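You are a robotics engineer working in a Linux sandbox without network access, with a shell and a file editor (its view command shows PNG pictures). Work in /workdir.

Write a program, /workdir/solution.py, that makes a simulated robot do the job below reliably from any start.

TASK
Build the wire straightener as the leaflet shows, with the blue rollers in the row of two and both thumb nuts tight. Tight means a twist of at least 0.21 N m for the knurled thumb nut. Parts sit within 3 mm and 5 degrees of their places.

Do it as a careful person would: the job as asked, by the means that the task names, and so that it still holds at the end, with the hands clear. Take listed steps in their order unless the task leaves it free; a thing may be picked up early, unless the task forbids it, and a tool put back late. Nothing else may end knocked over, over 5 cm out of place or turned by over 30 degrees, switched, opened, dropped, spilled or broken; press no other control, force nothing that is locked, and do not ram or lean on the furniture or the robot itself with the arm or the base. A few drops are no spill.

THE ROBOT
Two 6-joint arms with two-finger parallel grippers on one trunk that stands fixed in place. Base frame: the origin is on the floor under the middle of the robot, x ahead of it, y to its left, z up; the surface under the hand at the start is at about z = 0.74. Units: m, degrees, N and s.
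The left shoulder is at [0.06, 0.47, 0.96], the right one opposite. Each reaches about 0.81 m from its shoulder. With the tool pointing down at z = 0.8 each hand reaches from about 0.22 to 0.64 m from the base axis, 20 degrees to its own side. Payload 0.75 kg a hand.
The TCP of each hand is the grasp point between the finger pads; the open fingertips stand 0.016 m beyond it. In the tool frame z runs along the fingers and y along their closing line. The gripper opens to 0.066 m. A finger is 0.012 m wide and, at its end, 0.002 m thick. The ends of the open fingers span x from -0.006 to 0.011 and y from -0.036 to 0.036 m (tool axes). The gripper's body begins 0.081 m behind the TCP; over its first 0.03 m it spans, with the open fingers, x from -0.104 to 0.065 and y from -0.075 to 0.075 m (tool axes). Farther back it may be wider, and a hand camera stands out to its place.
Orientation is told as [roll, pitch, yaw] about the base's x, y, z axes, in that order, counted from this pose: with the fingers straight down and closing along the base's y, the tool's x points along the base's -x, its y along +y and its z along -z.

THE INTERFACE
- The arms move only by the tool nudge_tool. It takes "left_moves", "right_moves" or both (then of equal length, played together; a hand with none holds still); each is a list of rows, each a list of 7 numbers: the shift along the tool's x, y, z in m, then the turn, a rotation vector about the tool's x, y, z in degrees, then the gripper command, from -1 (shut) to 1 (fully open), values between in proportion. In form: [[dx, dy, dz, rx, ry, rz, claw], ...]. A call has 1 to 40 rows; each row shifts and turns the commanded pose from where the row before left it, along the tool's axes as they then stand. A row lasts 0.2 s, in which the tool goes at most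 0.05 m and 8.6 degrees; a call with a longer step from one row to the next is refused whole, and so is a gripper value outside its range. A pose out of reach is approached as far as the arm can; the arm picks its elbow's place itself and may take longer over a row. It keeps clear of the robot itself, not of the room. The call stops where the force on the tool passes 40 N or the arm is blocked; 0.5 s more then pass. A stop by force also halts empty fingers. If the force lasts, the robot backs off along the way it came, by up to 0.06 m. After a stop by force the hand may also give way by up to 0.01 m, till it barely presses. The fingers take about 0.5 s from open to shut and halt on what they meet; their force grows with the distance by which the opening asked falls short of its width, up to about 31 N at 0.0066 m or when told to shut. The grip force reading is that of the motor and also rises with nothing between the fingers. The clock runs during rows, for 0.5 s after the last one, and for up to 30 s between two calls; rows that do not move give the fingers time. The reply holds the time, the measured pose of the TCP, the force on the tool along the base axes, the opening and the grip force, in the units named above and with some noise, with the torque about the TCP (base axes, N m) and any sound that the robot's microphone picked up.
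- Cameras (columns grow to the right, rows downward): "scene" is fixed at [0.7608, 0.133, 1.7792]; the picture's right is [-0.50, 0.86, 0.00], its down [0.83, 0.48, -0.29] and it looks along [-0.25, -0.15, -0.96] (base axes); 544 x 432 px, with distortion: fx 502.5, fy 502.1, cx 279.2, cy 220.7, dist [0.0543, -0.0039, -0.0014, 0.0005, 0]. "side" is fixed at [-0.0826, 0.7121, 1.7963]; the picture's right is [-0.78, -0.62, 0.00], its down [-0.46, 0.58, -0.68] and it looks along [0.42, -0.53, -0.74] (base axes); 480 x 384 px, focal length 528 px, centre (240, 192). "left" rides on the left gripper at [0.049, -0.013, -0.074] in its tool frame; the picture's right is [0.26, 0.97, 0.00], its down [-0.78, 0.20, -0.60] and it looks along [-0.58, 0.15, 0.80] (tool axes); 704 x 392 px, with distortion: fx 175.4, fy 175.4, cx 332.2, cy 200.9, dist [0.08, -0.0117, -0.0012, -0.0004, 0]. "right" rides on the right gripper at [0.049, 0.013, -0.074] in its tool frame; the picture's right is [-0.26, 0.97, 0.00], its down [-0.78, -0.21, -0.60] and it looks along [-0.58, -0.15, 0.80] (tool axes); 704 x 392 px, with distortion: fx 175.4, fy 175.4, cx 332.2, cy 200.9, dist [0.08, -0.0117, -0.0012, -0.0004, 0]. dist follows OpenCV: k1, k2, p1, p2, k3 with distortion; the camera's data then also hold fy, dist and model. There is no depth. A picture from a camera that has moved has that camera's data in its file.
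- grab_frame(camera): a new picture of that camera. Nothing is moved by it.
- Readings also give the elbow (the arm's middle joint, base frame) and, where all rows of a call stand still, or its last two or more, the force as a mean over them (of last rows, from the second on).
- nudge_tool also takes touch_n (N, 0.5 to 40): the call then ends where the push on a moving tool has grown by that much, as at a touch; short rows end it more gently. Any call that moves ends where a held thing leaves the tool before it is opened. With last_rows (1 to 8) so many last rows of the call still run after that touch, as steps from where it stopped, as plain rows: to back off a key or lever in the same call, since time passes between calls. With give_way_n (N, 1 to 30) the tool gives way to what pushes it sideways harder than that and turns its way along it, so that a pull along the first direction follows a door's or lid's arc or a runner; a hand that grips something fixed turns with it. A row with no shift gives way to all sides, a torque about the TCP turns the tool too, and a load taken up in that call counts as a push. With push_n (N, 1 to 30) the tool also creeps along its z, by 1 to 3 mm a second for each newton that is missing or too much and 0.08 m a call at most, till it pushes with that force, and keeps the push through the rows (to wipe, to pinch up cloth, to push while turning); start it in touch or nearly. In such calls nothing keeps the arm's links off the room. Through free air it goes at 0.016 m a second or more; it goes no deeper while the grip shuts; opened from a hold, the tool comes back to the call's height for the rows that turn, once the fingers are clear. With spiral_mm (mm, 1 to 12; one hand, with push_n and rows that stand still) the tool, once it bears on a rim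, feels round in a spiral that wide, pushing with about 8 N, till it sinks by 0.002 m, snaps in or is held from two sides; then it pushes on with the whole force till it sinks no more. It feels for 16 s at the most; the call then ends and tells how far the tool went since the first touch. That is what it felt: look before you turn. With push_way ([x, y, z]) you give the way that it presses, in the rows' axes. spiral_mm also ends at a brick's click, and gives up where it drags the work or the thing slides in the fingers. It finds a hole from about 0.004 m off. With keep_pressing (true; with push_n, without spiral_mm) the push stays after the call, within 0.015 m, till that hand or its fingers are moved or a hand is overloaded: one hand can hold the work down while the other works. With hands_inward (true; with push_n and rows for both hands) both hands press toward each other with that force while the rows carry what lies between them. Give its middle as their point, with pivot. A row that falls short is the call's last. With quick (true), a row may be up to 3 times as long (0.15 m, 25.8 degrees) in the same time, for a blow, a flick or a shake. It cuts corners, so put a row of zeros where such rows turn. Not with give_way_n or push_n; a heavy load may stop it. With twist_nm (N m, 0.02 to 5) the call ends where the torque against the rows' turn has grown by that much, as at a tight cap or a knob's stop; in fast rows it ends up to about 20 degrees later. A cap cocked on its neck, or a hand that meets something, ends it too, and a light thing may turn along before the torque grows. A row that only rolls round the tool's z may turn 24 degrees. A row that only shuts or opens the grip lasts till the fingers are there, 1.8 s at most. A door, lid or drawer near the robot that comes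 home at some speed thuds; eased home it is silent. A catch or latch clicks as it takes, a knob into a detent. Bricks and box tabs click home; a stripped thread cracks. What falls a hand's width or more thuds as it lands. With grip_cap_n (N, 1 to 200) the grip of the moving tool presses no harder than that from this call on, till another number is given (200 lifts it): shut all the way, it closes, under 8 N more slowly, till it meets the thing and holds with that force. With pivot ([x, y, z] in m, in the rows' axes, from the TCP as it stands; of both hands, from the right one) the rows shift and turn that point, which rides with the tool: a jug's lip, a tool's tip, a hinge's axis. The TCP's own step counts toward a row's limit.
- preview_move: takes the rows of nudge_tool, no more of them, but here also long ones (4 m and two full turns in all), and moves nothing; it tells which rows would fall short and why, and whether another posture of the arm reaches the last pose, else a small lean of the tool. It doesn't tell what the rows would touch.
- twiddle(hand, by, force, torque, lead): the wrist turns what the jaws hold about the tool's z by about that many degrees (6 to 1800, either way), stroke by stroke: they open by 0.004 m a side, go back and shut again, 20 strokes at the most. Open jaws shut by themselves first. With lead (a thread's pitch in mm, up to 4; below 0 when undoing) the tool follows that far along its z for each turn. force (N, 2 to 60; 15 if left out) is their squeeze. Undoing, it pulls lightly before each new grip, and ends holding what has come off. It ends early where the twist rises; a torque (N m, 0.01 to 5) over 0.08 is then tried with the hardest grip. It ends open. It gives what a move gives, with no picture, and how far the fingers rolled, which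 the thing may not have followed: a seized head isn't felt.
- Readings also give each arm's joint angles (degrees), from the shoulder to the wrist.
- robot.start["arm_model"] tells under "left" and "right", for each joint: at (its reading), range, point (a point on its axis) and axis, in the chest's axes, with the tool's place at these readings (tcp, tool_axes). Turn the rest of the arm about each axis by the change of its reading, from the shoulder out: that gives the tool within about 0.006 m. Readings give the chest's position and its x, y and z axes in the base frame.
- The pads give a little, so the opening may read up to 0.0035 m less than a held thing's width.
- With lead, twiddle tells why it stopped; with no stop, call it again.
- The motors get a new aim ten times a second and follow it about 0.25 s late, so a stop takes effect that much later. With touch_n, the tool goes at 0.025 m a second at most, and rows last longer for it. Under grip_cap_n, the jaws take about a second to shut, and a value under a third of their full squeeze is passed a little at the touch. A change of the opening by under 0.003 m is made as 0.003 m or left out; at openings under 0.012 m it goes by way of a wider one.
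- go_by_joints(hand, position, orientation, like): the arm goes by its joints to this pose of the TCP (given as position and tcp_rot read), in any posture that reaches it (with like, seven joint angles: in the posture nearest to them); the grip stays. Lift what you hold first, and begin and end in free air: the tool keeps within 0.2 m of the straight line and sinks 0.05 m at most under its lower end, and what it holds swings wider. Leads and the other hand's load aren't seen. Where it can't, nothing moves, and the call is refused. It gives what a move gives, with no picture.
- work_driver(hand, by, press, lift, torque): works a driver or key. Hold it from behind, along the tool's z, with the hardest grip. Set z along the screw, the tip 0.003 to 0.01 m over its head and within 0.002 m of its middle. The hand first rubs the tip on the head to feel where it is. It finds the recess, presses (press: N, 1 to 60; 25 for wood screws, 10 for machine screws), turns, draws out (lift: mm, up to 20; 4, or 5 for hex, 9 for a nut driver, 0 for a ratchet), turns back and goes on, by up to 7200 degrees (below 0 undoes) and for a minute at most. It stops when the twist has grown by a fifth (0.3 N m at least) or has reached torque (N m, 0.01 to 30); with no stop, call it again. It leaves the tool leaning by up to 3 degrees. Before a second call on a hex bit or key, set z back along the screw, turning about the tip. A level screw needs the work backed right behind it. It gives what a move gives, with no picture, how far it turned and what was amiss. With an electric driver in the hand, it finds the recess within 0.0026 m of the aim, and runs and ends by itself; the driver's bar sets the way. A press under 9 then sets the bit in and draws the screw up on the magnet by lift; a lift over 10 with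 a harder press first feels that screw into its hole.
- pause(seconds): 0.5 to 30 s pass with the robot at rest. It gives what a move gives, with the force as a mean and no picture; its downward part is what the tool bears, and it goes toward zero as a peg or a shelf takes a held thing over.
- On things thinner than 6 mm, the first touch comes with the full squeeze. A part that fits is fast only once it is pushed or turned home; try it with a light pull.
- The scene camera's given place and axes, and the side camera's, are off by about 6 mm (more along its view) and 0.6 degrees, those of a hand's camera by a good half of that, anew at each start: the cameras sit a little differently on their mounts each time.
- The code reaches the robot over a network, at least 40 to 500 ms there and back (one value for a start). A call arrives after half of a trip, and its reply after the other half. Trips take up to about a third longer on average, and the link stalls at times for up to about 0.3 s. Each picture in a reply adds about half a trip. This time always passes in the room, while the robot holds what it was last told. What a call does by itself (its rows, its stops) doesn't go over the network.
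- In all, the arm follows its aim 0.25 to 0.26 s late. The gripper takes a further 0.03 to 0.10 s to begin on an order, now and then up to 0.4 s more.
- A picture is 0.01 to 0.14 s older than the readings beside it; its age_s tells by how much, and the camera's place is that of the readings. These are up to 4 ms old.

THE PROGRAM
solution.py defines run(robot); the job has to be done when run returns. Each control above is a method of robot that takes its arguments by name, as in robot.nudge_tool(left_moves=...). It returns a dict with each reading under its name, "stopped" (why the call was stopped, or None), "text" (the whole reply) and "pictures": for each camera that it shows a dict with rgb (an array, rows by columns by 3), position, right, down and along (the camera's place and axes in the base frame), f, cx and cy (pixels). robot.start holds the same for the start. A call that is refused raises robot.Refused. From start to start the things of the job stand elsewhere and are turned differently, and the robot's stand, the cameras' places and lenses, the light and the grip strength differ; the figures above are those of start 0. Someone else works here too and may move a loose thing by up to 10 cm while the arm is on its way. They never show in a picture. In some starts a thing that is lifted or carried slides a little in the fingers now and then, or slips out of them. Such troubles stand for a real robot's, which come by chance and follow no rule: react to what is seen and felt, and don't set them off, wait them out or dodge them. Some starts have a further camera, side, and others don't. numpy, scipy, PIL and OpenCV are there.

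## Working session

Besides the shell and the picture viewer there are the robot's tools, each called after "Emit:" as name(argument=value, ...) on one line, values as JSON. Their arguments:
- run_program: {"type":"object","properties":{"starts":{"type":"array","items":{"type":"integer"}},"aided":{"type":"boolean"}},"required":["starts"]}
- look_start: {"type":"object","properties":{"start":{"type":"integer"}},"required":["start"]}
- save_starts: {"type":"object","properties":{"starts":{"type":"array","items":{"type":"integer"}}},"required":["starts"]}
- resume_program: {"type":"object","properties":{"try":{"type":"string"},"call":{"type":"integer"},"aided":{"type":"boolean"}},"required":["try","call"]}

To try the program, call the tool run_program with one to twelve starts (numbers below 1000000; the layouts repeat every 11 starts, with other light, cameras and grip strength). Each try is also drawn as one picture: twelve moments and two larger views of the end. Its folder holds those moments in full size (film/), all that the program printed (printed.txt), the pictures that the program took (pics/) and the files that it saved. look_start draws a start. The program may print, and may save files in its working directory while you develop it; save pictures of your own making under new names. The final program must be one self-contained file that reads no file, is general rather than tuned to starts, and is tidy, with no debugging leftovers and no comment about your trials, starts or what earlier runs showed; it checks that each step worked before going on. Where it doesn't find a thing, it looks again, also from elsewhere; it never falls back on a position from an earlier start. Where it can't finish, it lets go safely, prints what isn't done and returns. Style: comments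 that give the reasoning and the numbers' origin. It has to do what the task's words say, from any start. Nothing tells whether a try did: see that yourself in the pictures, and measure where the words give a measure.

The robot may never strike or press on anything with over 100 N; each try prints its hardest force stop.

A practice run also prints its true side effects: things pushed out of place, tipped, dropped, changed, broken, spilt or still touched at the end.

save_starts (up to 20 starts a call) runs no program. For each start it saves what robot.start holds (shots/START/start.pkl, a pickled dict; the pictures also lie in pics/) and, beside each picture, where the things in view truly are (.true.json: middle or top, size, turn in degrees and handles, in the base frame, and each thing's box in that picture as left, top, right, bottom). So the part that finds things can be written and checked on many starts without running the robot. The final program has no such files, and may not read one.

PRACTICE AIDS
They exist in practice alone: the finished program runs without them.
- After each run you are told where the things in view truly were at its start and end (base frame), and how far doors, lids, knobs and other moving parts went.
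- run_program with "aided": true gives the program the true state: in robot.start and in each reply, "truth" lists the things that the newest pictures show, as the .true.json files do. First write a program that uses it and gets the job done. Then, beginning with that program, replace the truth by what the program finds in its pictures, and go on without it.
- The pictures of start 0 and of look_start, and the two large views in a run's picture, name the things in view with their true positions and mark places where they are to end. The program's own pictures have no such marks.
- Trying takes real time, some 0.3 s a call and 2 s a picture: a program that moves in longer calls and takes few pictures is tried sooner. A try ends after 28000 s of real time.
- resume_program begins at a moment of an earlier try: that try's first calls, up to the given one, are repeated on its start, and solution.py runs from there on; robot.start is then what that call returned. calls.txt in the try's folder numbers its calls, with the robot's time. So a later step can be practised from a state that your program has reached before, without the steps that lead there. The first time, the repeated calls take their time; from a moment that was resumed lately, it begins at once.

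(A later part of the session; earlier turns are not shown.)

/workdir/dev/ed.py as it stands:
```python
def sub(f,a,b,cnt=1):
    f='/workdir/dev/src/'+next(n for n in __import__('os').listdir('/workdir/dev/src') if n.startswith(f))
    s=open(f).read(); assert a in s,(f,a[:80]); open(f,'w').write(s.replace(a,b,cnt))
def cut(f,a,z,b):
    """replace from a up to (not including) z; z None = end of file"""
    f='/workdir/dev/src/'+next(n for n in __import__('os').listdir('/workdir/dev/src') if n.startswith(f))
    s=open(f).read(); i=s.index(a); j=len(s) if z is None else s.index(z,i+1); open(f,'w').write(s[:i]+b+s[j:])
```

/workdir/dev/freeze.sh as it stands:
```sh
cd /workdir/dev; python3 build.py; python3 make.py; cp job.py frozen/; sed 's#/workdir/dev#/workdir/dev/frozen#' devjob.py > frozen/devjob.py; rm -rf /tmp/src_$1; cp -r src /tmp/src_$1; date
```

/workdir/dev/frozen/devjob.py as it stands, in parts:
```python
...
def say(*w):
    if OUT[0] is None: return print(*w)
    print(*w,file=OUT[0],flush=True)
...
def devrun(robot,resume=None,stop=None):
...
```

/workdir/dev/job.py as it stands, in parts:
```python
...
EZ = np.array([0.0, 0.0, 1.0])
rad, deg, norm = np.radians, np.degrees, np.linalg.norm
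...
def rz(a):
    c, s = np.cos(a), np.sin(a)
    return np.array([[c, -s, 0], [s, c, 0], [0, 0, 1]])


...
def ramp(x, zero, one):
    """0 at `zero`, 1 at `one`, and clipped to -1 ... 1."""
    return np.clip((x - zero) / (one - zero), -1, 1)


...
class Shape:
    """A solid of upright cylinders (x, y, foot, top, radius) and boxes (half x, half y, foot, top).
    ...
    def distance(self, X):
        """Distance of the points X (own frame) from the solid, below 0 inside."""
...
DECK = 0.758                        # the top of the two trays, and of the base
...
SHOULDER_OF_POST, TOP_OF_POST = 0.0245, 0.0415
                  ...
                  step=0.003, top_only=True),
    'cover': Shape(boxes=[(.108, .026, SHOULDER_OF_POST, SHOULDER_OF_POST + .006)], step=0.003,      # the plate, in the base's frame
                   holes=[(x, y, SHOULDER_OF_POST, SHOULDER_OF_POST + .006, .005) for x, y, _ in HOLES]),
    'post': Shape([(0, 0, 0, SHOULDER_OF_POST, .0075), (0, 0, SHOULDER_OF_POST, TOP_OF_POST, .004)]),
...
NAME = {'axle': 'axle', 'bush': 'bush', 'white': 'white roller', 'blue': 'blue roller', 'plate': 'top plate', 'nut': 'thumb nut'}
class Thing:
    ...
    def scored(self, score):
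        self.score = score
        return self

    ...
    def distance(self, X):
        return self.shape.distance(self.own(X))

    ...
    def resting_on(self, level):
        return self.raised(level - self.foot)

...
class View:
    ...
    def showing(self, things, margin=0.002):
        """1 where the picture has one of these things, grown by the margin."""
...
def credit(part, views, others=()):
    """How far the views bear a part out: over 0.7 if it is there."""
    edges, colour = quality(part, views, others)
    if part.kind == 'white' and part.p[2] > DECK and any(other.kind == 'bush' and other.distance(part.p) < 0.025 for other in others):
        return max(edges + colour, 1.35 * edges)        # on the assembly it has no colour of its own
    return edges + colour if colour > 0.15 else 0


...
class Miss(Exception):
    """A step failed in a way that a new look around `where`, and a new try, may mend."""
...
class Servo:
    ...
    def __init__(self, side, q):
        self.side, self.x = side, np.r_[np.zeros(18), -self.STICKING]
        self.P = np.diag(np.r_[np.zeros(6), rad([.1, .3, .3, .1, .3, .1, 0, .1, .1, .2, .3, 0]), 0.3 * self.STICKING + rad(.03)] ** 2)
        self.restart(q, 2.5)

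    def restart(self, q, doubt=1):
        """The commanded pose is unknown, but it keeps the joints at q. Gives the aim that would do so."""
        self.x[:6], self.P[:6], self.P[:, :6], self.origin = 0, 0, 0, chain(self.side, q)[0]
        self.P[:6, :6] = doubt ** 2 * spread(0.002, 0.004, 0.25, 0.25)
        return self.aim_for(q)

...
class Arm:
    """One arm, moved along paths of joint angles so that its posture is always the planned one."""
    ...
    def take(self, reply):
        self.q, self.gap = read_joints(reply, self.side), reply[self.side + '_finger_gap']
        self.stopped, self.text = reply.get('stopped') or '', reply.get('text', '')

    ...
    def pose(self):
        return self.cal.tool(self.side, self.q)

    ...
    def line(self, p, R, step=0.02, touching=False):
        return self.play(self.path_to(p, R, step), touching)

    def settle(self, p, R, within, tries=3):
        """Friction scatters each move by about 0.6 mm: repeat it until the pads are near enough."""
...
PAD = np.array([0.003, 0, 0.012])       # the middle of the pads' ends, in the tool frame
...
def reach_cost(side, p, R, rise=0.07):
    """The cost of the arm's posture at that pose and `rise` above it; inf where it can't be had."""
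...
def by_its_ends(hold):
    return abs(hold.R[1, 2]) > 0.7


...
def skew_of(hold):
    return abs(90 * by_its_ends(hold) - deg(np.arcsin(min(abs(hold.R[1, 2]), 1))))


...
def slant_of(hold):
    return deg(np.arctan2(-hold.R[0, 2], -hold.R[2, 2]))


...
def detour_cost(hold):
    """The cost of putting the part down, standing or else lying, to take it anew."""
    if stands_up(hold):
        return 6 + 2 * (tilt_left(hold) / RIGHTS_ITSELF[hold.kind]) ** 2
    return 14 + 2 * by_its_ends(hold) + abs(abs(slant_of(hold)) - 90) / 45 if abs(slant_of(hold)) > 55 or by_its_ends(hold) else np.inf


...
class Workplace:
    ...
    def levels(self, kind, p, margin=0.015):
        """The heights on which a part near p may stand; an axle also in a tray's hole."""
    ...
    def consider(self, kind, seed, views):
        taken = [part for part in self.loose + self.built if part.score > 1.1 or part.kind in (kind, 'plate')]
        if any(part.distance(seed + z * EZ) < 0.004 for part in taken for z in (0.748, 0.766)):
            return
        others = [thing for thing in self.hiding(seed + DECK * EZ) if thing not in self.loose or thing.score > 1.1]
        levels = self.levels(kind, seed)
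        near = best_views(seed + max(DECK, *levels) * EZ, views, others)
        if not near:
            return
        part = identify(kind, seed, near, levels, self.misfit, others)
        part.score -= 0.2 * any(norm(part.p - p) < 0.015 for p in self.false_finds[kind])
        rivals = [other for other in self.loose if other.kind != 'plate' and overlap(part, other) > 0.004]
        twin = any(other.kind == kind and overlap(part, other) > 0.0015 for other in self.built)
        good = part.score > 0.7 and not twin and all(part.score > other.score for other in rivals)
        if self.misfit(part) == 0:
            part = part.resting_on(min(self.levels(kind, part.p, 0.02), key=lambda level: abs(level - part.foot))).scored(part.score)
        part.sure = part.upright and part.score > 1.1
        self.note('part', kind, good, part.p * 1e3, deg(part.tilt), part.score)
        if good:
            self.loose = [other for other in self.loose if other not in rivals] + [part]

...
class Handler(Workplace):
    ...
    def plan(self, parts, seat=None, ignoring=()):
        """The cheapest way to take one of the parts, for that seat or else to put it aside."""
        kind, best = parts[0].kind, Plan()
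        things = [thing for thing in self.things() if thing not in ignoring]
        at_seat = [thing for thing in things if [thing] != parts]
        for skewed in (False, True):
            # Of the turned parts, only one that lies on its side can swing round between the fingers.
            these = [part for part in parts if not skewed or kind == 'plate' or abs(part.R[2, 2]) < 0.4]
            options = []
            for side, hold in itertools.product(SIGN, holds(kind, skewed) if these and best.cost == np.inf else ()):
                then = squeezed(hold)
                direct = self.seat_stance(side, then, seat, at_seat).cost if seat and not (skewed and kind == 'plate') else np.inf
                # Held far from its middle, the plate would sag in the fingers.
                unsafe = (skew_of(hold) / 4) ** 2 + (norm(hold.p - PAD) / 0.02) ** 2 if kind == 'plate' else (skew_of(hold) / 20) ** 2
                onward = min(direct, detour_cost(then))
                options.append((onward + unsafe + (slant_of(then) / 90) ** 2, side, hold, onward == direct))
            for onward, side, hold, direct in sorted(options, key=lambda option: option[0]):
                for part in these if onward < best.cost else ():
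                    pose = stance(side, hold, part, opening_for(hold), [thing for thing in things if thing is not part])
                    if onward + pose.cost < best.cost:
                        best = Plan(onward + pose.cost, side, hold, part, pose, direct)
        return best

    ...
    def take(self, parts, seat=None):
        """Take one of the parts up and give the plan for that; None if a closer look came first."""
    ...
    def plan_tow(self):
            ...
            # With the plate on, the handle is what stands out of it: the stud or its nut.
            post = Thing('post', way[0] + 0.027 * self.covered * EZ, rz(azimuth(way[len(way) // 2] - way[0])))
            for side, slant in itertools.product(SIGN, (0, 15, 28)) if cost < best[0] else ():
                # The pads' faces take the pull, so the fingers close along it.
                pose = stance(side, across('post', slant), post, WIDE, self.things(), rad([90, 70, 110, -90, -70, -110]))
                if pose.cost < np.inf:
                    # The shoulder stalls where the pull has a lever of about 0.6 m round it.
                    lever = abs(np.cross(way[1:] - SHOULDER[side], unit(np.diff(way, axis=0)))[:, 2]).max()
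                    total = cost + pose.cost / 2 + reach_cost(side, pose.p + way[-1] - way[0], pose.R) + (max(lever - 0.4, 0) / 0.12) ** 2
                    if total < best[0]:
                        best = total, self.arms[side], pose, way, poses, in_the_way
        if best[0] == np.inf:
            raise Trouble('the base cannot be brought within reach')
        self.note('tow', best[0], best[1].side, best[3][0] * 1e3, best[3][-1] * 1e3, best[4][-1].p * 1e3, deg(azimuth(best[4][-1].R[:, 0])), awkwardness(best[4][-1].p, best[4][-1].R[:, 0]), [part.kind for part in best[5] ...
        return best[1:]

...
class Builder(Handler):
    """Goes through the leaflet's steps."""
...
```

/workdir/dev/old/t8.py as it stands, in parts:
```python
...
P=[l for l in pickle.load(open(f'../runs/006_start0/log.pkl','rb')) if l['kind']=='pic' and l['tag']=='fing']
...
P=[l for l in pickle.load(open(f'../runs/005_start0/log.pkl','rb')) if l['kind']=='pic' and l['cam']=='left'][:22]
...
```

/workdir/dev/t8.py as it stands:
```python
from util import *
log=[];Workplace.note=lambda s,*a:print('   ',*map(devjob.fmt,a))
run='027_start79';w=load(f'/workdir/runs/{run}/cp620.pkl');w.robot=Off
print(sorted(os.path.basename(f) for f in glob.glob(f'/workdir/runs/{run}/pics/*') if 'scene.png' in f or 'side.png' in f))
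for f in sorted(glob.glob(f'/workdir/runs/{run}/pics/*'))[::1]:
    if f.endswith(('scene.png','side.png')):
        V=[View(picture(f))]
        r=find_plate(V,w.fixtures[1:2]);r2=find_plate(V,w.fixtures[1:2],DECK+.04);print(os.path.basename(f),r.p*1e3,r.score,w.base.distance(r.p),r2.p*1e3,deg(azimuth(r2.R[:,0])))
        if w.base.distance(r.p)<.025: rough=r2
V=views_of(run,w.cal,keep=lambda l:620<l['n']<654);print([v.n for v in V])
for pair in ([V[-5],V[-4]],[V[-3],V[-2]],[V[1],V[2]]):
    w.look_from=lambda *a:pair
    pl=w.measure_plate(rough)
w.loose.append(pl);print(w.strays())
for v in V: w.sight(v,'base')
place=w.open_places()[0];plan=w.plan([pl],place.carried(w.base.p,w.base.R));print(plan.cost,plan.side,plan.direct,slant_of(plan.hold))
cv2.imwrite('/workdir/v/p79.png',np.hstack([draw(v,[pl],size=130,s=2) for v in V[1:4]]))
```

```bash
cd /workdir/dev; sed -n 1,250p src/d_vision.py
```

```text
# ============================================================================ pictures

def sample(image, u, outside=0.0):
    """The image's values at the pixels u (any shape, last axis column and row)."""
    flat = np.asarray(u, np.float32).reshape(-1, u.shape[-2], 2)
    got = cv2.remap(image, flat, None, cv2.INTER_LINEAR, borderValue=(outside,) * 4)
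    return got.reshape(u.shape[:-1] + image.shape[2:])


def blur(image, sigma):
    return cv2.GaussianBlur(image, (0, 0), sigma)


STRETCH = np.float32([1.7, 1.7, 1.4])      # steel on the mat differs by little more than its colour
COLOURED = ('axle', 'bush', 'white', 'blue', 'nut', 'plate')


class View:
    """A picture with its camera. For a hand camera, `place` puts it where the calibration has it."""

    def __init__(self, picture, side=None, gap=None):
        U, _, V = np.linalg.svd(np.array([picture[k] for k in ('right', 'down', 'along')], float).T)
        self.rgb, self.p, self.R = np.asarray(picture['rgb']), np.array(picture['position'], float), U @ V
        self.f = np.array([picture['f'], picture.get('fy', picture['f'])], float)
        self.c = np.array([picture['cx'], picture['cy']], float)
        self.lens = np.array(picture.get('dist', np.zeros(5)), float)
        self.side, self.gap = side, gap
        self.greys = []                             # the base and the trays
        self.blanks = []                            # things whose colours say nothing about a part
        if side:
            self.rgb = self.rgb[:290]               # below that there are only the fingers
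            R = self.R @ MOUNT[side][1].T
            self.q = joints_for(side, self.p - R @ MOUNT[side][0], R)

    def place(self, cal):
        self.tool = cal.tool(self.side, self.q)
        self.p, self.R = cal.camera(self.side, self.q)
        self.greys = [cal.mark(name) for name in cal.MARKS]
        return self

    def distort(self, a, b):
        k1, k2, p1, p2, k3 = self.lens
        r = np.minimum(a * a + b * b, 5.5)          # the lens model folds back beyond the picture's corners
        gain = 1 + r * (k1 + r * (k2 + r * k3)) + 2 * p1 * b + 2 * p2 * a
        return np.stack([a * gain + p2 * r, b * gain + p1 * r], -1)

    def pixel(self, X):
        x = (X - self.p) @ self.R
        ahead = np.maximum(x[..., 2], 1e-3)
        return self.distort(x[..., 0] / ahead, x[..., 1] / ahead) * self.f + self.c

    def moves(self, X, origin):
        """The pixels of X, and how they move with a shift of X and a turn about `origin`."""
        u = self.pixel(X)
        shift = (self.pixel(X[:, None] + 1e-5 * np.eye(3)) - u[:, None]).transpose(0, 2, 1) / 1e-5
        return u, np.concatenate([shift, np.cross((X - origin)[:, None], shift)], 2)

    @property
    @lru_cache(8)
    def log(self):
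        """Log red and log blue over green, and log brightness, so that an edge in shadow is as
        strong as one in the light; all three scaled by STRETCH."""
        mix = np.float32([[1, 0, 1 / 3], [-1, -1, 1 / 3], [0, 1, 1 / 3]]) * STRETCH
        return np.log(blur(self.rgb.astype(np.float32), 0.7) + 16) @ mix

    @cached_property
    def free(self):
        """1 where the fingers don't hide the scene."""
        mask = np.ones(self.rgb.shape[:2], np.uint8)
        for side in (-1, 1) if self.side else ():
            corners = finger(self.gap, side)
            for k in range(len(corners) - 1):
                u = self.pixel(corners[k:k + 2].reshape(-1, 3) @ self.tool[1].T + self.tool[0])
                cv2.fillConvexPoly(mask, cv2.convexHull(u.clip(-5000, 5000).astype(np.int32)), 0)
        return cv2.erode(mask, np.ones((5, 5), np.uint8), borderValue=0)

    def tint(self):
        """Log red and log blue over green, and log brightness, balanced on the green mat.

        Whatever the light, grey lies 0.19 and 0.15 above the mat in the first two.
        """
        red, blue, light = np.moveaxis(self.log / STRETCH, 2, 0)
        mat = (red + blue < -0.2) & (red < -0.03) & (blue < 0) & (light > 4.2)
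        if mat.sum() < 500:
            return red - 0.03, blue + 0.05, light - 4.8
        return red - np.median(red[mat]) - 0.18, blue - np.median(blue[mat]) - 0.14, light - np.median(light[mat])

    @property
    @lru_cache(5)
    def grain(self):
        """The edges' directions as doubled angles, of length 1 wherever an edge stands out of the noise."""
        gx, gy = cv2.Sobel(self.log, -1, 1, 0, scale=1 / 8), cv2.Sobel(self.log, -1, 0, 1, scale=1 / 8)
        xx, yy, xy = (gx * gx).sum(2), (gy * gy).sum(2), (gx * gy).sum(2)
        return np.dstack([xx - yy, 2 * xy]) * (self.free / (xx + yy + 0.04 ** 2))[..., None]

    def contrast(self):
        """The tint less that of the background: a wide median, which keeps the trays' edges."""
        small = cv2.resize(self.log, None, fx=0.25, fy=0.25, interpolation=cv2.INTER_AREA)
        hidden = cv2.resize(np.float32(self.free), small.shape[1::-1], interpolation=cv2.INTER_AREA) < 0.9
        own, small = self.log / STRETCH, np.clip(small / STRETCH * [170, 170, 80] + [128, 128, -210], 0, 255)
        small[hidden] = 255 * (np.indices(hidden.shape).sum(0) % 2)[hidden, None]       # no weight in a median
        around = cv2.resize(np.float32(cv2.medianBlur(np.uint8(small + 0.5), 23)), own.shape[1::-1])
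        return np.moveaxis(own - (around - np.float32([128, 128, -210])) / np.float32([170, 170, 80]), 2, 0)

    @lru_cache(20)
    def likeness(self, kind):
        """From -1 to 1: how much each pixel has the colour of that kind of thing."""
        red, blue, light = self.tint()
        if kind == 'blue':
            tests = [ramp(blue - red, 0.2, 0.35)]
        elif kind == 'plate':
            glare = 0.25 * (self.rgb[..., 0] > 235)                   # there the red is cut off
            tests = [ramp(red + glare, 0.45, 0.6), ramp(red + blue + glare / 2, 0.25, 0.4)]
        elif kind == 'bush':
            tests = [ramp(red, 0.08, 0.16), ramp(red - blue, 0.2, 0.35), ramp(red + blue, 0.45, 0.3)]
        elif kind == 'cloth':
            tests = [ramp(red, -0.07, -0.02), ramp(-blue, 0.3, 0.45), ramp(red + blue, -0.05, -0.15)]
        elif kind == 'nut':
            tests = [ramp(red, -0.07, -0.02), ramp(red, 0.28, 0.2), ramp(-blue, 0.1, 0.2), ramp(red + blue, 0.0, -0.1)]
        elif kind == 'mat':
            tests = [ramp(-red, 0.08, 0.13), ramp(-blue, 0.03, 0.08)]
        else:
            # Steel and white plastic are grey: that stands out on the mat, and their shine does on a tray.
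            redder, bluer, lighter = self.contrast()
            tests = [ramp(np.maximum(-red, -blue), 0.14, 0.08), ramp(abs(red - blue), 0.2, 0.12)]
            shine = ramp(lighter, 0.15, 0.35)
            if kind == 'white':
                apart = np.minimum(shine, ramp(light, -0.1, 0.1))
            else:
                on_mat = np.min([ramp(redder + bluer, 0.12, 0.22), ramp(lighter, -0.7, -0.4), 1 - 2 * self.showing(self.greys)], 0)
                apart = np.maximum(on_mat, shine)
            # The base has their colour but is plain, so there they show by their edges.
            busy = ramp(blur(norm(self.grain, axis=2), 1.5), 0.4, 0.7)
            tests += [apart + self.showing(self.greys[:1], -0.002) * (busy - apart) * (kind == 'axle')]
        like = np.float32(np.min(tests, 0))
        if kind in ('nut', 'bush'):
            like[(light > 0.45) & (like < 0)] = 0                     # a glare has no colour
        return like * (self.telling if kind in COLOURED else self.free)

    @property
    @lru_cache(8)
    def telling(self):
        """1 where the picture's colour says something about a part."""
        return self.free * (1 - self.showing(self.blanks))

    def showing(self, things, margin=0.002):
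        """1 where the picture has one of these things, grown by the margin."""
        rows, columns = self.rgb.shape[:2]
        u = lattice(np.arange(1.5, columns, 4), np.arange(1.5, rows, 4)).transpose(1, 0, 2)
        x = cv2.undistortPoints(((u - self.c) / self.f).reshape(-1, 1, 2), np.eye(3), self.lens).reshape(u.shape)
        rays = np.dstack([x, np.ones(u.shape[:2])]) @ self.R.T
        hit = np.zeros(u.shape[:2], np.float32)
        for thing in things:
            hit[thing.shape.depth(thing.own(self.p), rays @ thing.R, shrink=-margin) < np.inf] = 1
        return cv2.resize(hit, None, fx=4, fy=4)[:rows, :columns]

    @lru_cache(6)
    def layers(self, kind, sigma):
        """Edge directions and colour likeness in one image, blurred for a search in coarse steps."""
        colour = self.likeness(kind) if kind in COLOURED else np.zeros_like(self.grain[..., 0])
        return blur(np.dstack([self.grain * max(1.0, sigma / 1.5), colour]), sigma)


def visible_edges(thing, view, others=()):
    X, T = thing.shape.edges(thing.own(view.p))
    X, T = thing.world(X), T @ thing.R.T
    shown = sample(view.free, view.pixel(X)) > 0.5 if len(X) else np.zeros(0, bool)
    for other in others:
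        shown &= other.depth(view.p, X - view.p) > 0.99
        if thing.kind == 'tray':        # its edges are faint, and easily mistaken for a neighbour's
            shown &= other.distance(X) > 0.012
    return X[shown], T[shown]


Fit = namedtuple('Fit', 'x covariance met shown')


def fit_edges(thing, views, prior, spans, others=(), start=np.zeros(6)):
    """Pull the thing's edges onto the nearest edges in the views, looking `spans` pixels to each side.

    `prior` is the covariance of its pose. Gives the shift and turn, their covariance, and the
    numbers of edge points that were met and that should show.
    """
    x, weight = start.copy(), np.linalg.inv(prior)
    for span in spans:
        now, steps, rows = thing.nudged(x), np.arange(-span - 1, span + 1.01, 0.5), [np.zeros((0, 8))]
        for view in views:
            X, T = visible_edges(now, view, others)
            if len(X) == 0:
                continue
            u, J = view.moves(X, now.p)
            along = np.einsum('nij,nj->ni', J[..., :3], T)
            normal = unit(along[:, ::-1] * [1, -1])
            profile = sample(view.log, u[:, None] + steps[:, None] * normal[:, None])
            slope, t, i = norm(profile[:, 2:] - profile[:, :-2], axis=2), steps[1:-1], np.arange(len(u))
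            before, here, after = slope[:, :-2], slope[:, 1:-1], slope[:, 2:]
            peaks = np.minimum(here, 0.25) * (here >= before) * (here >= after) * np.exp(-0.5 * (t[1:-1] / span) ** 2)
            k = peaks.argmax(1)
            a, b, c = before[i, k], here[i, k], after[i, k]
            offset = t[k + 1] + 0.25 * (a - c) / np.minimum(a - 2 * b + c, -1e-6)
            # An edge counts by its contrast, and only if it runs the way the model's does.
            grain = sample(view.grain, u + offset.clip(-span, span)[:, None] * normal)
            fits = grain[:, 0] * (normal[:, 0] ** 2 - normal[:, 1] ** 2) + grain[:, 1] * 2 * normal.prod(1)
            trust = (peaks[i, k] > 0) * ramp(fits, 0.2, 0.7).clip(0)
            rows.append(np.c_[np.einsum('ni,nij->nj', normal, J), np.where(trust > 0, offset, 0), trust])
        rows = np.concatenate(rows)
        J, offset, trust, step = rows[:, :6], rows[:, 6], rows[:, 7], np.zeros(6)
        for scale in np.geomspace(span, max(span / 4, 0.6), 5):
            w = trust / 0.6 ** 2 / (1 + ((offset - J @ step) / scale) ** 2) ** 2
            H = J.T @ (J * w[:, None]) + weight
            step = np.linalg.solve(H, J.T @ (w * offset) - weight @ x)
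        x += step
    return Fit(x, np.linalg.inv(H), (trust * (abs(offset - J @ step) < 1)).sum(), len(offset))


def template(thing, view, others=(), cells=17):
    """Pixels on the thing's edges, on its faces and just around it, how they move with it,
    the edges' doubled directions and the weights of the colours."""
    X, T = visible_edges(thing, view, others)
    steps = np.linspace(-1, 1, cells) * (thing.shape.radius + 0.004)
    rays = thing.p - view.p + lattice(steps, steps) @ np.linalg.svd((thing.p - view.p)[None])[2][1:]
    depth = thing.depth(view.p, rays)
    faces = depth < np.inf
    halo = (cv2.dilate(np.uint8(faces), np.ones((1 + cells // 12 * 2,) * 2, np.uint8)) > 0) & ~faces
    depth[~faces] = 1
    Y = view.p + rays * depth[..., None]
    own = thing.own(Y)
    for x, y, _, _, r in thing.shape.holes:
        faces &= np.hypot(own[..., 0] - x, own[..., 1] - y) > r
    for other in others:
        clear = other.depth(view.p, rays) > np.where(halo, 0.9, depth)
        faces, halo = faces & clear, halo & clear
    u, J = view.moves(np.r_[X, Y[faces], Y[halo]], thing.p)
    a, b = unit(np.einsum('nij,nj->ni', J[:len(X), :, :3], T)).T
    colours = np.r_[np.ones(faces.sum()), np.full(halo.sum(), -0.5)] * 4 / cells ** 2
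    return u, J, np.float32(np.c_[b * b - a * a, -2 * a * b]), np.float32(colours)


def agreement(view, kind, sigma, u, directions):
    """For a template at the pixels u: how well each edge point is met, and the colour's likeness at the others."""
    seen, count = sample(view.layers(kind, sigma), u), len(directions)
    return np.maximum(seen[..., :count, 0] * directions[:, 0] + seen[..., :count, 1] * directions[:, 1], 0), seen[..., count:, 2]


def match(thing, views, moves, sigma, others=(), cells=17):
    """How well the views show the thing after each of the small `moves` (shift, turn)."""
    score = np.zeros(len(moves))
    for view in views:
        u, J, directions, colours = template(thing, view, others, cells)
        if len(u):
```

```bash
cd /workdir/dev; python3 - <<'E'
from ed import *
sub('b',"""    'cover': Shape(boxes=[(.108, .026, SHOULDER_OF_POST, SHOULDER_OF_POST + .006)], step=0.003,      # the plate, in the base's frame
""","""    # The fitted plate, told in the base's frame.
    'cover': Shape(boxes=[(.108, .026, SHOULDER_OF_POST, SHOULDER_OF_POST + .006)], step=0.003,
""")
sub('d',"""                on_mat = np.min([ramp(redder + bluer, 0.12, 0.22), ramp(lighter, -0.7, -0.4), 1 - 2 * self.showing(self.greys)], 0)
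""","""                off_the_greys = 1 - 2 * self.showing(self.greys)
                on_mat = np.min([ramp(redder + bluer, 0.12, 0.22), ramp(lighter, -0.7, -0.4), off_the_greys], 0)
""")
sub('d',"""    if part.kind == 'white' and part.p[2] > DECK and any(other.kind == 'bush' and other.distance(part.p) < 0.025 for other in others):
""","""    bushes = [other for other in others if other.kind == 'bush']
    if part.kind == 'white' and part.p[2] > DECK and any(bush.distance(part.p) < 0.025 for bush in bushes):
""")
sub('e',"""        self.P = np.diag(np.r_[np.zeros(6), rad([.1, .3, .3, .1, .3, .1, 0, .1, .1, .2, .3, 0]), 0.3 * self.STICKING + rad(.03)] ** 2)
""","""        droops = rad([.1, .3, .3, .1, .3, .1, 0, .1, .1, .2, .3, 0])
        self.P = np.diag(np.r_[np.zeros(6), droops, 0.3 * self.STICKING + rad(.03)] ** 2)
""")
sub('f',"""    return 14 + 2 * by_its_ends(hold) + abs(abs(slant_of(hold)) - 90) / 45 if abs(slant_of(hold)) > 55 or by_its_ends(hold) else np.inf
""","""    if abs(slant_of(hold)) > 55 or by_its_ends(hold):
        return 14 + 2 * by_its_ends(hold) + abs(abs(slant_of(hold)) - 90) / 45
    return np.inf
""")
sub('g',"""            part = part.resting_on(min(self.levels(kind, part.p, 0.02), key=lambda level: abs(level - part.foot))).scored(part.score)
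""","""            nearest = min(self.levels(kind, part.p, 0.02), key=lambda level: abs(level - part.foot))
            part = part.resting_on(nearest).scored(part.score)
""")
sub('h',"""                # Held far from its middle, the plate would sag in the fingers.
                unsafe = (skew_of(hold) / 4) ** 2 + (norm(hold.p - PAD) / 0.02) ** 2 if kind == 'plate' else (skew_of(hold) / 20) ** 2
""","""                unsafe = (skew_of(hold) / 20) ** 2
                if kind == 'plate':     # it is thin, and held far from its middle it would sag in the fingers
                    unsafe = (skew_of(hold) / 4) ** 2 + (norm(hold.p - PAD) / 0.02) ** 2
""")
sub('h',"""                    total = cost + pose.cost / 2 + reach_cost(side, pose.p + way[-1] - way[0], pose.R) + (max(lever - 0.4, 0) / 0.12) ** 2
""","""                    total = cost + pose.cost / 2 + reach_cost(side, pose.p + way[-1] - way[0], pose.R)
                    total += (max(lever - 0.4, 0) / 0.12) ** 2
""")
E
cat >> devjob.py <<'E'
def chaos2(seed,P=dict(axle=.06,bush=.06,white=.1,blue=.1,plate=1,nut=.25)):
    """Practice only: let parts fall, also right over their seats."""
    rng=np.random.default_rng(seed);_insert=Builder.insert;_send=Arm.send;_press=Builder.press;state=dict(on=None,n={},left=0,hook=False)
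    def insert(self,arm,place):
        k=arm.held.kind;n=state['n'].get(k,0)
        if rng.random()<P[k]*(.5**n if n<2 else 0):
            if k=='plate' and n==0 and rng.random()<.35: state['hook']=True
            else: state['on']=arm;state['left']=int(rng.choice(3,p=(.35,.45,.2) if k in('plate','nut') else (.4,.4,.2)))
        try: return _insert(self,arm,place)
        finally: state['on']=None;state['hook']=False
    def fall(self,rows,k,why):
        kind=self.held.kind;state['n'][kind]=state['n'].get(kind,0)+1;opened=min((self.gap+.008)/.033-1,1)
        rows=[list(r) for r in rows[:k+3]]+[[0]*6+[opened]]
        for r in rows[k:]: r[6]=opened
        self.take(self.robot.nudge_tool(**{self.side+'_moves':rows}));self.aim=self.servo.restart(self.q)
        lost,self.held=self.load,None;say('   CHAOS',self.robot.n,kind,why,k,lost.p*1e3)
        raise Miss(f'the {NAME[kind]} slipped out of the fingers',lost.p)
    def press(self,arm,p,R,rim,depth=.011):
        if not state['hook']: return _press(self,arm,p,R,rim,depth)
        state['hook']=False;a=rad(rng.uniform(2,6))*rng.choice([-1,1]);end=(R@arm.held.R)[:,0]*.094*rng.choice([-1,1])
        R2=rz(a)@R;over=p+end-rz(a)@end+(rim+.004)*EZ-R2@arm.held.p
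        arm.line(over,R2,.005);arm.settle(over,R2,.0007);fall(arm,[],0,'hook %.1f'%deg(a))
    def send(self,rows,**o):
        if state['on'] is not self or len(rows)<3 or not self.held: return _send(self,rows,**o)
        if state['left']: state['left']-=1;return _send(self,rows,**o)
        state['on']=None;fall(self,rows,int(rng.integers(min(4,len(rows)-2),min(len(rows),36))),'of %d'%len(rows))
    Builder.insert=insert;Builder.press=press;Arm.send=send
E
sh freeze.sh 030; cat > /workdir/solution.py <<'E'
import sys
sys.path.insert(0,'/workdir/dev/frozen')
from devjob import *
def run(robot):
    chaos2(int(abs(robot.start['pictures']['scene']['position'][0])*1e6)%100000)
    devrun(robot)
E
python3 t5.py | head -3; python3 t8.py | tail -3
```

```text
once only: []
undefined: set()
2277 lines; over 130 columns: 0
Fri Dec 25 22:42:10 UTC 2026
62 15.573134881458067 right (np.float64(39.99999999999999), np.False_, np.float64(0.062)) [ 0.7  0.3 -0.6]
[ 0.9  0.  -0.4] [np.float64(0.3)]
61 [-2.9 -0.6  5.4] [(np.float64(2.1), array([ 0.3, -0.3,  0.8]))]
    sight base 55 59 0.14 [ 0.   0.1 -0.1]
    sight base 21 32 2.70 [ 0.2  0.5 -0.6]
0.04542635213539652 right True -0.0
```

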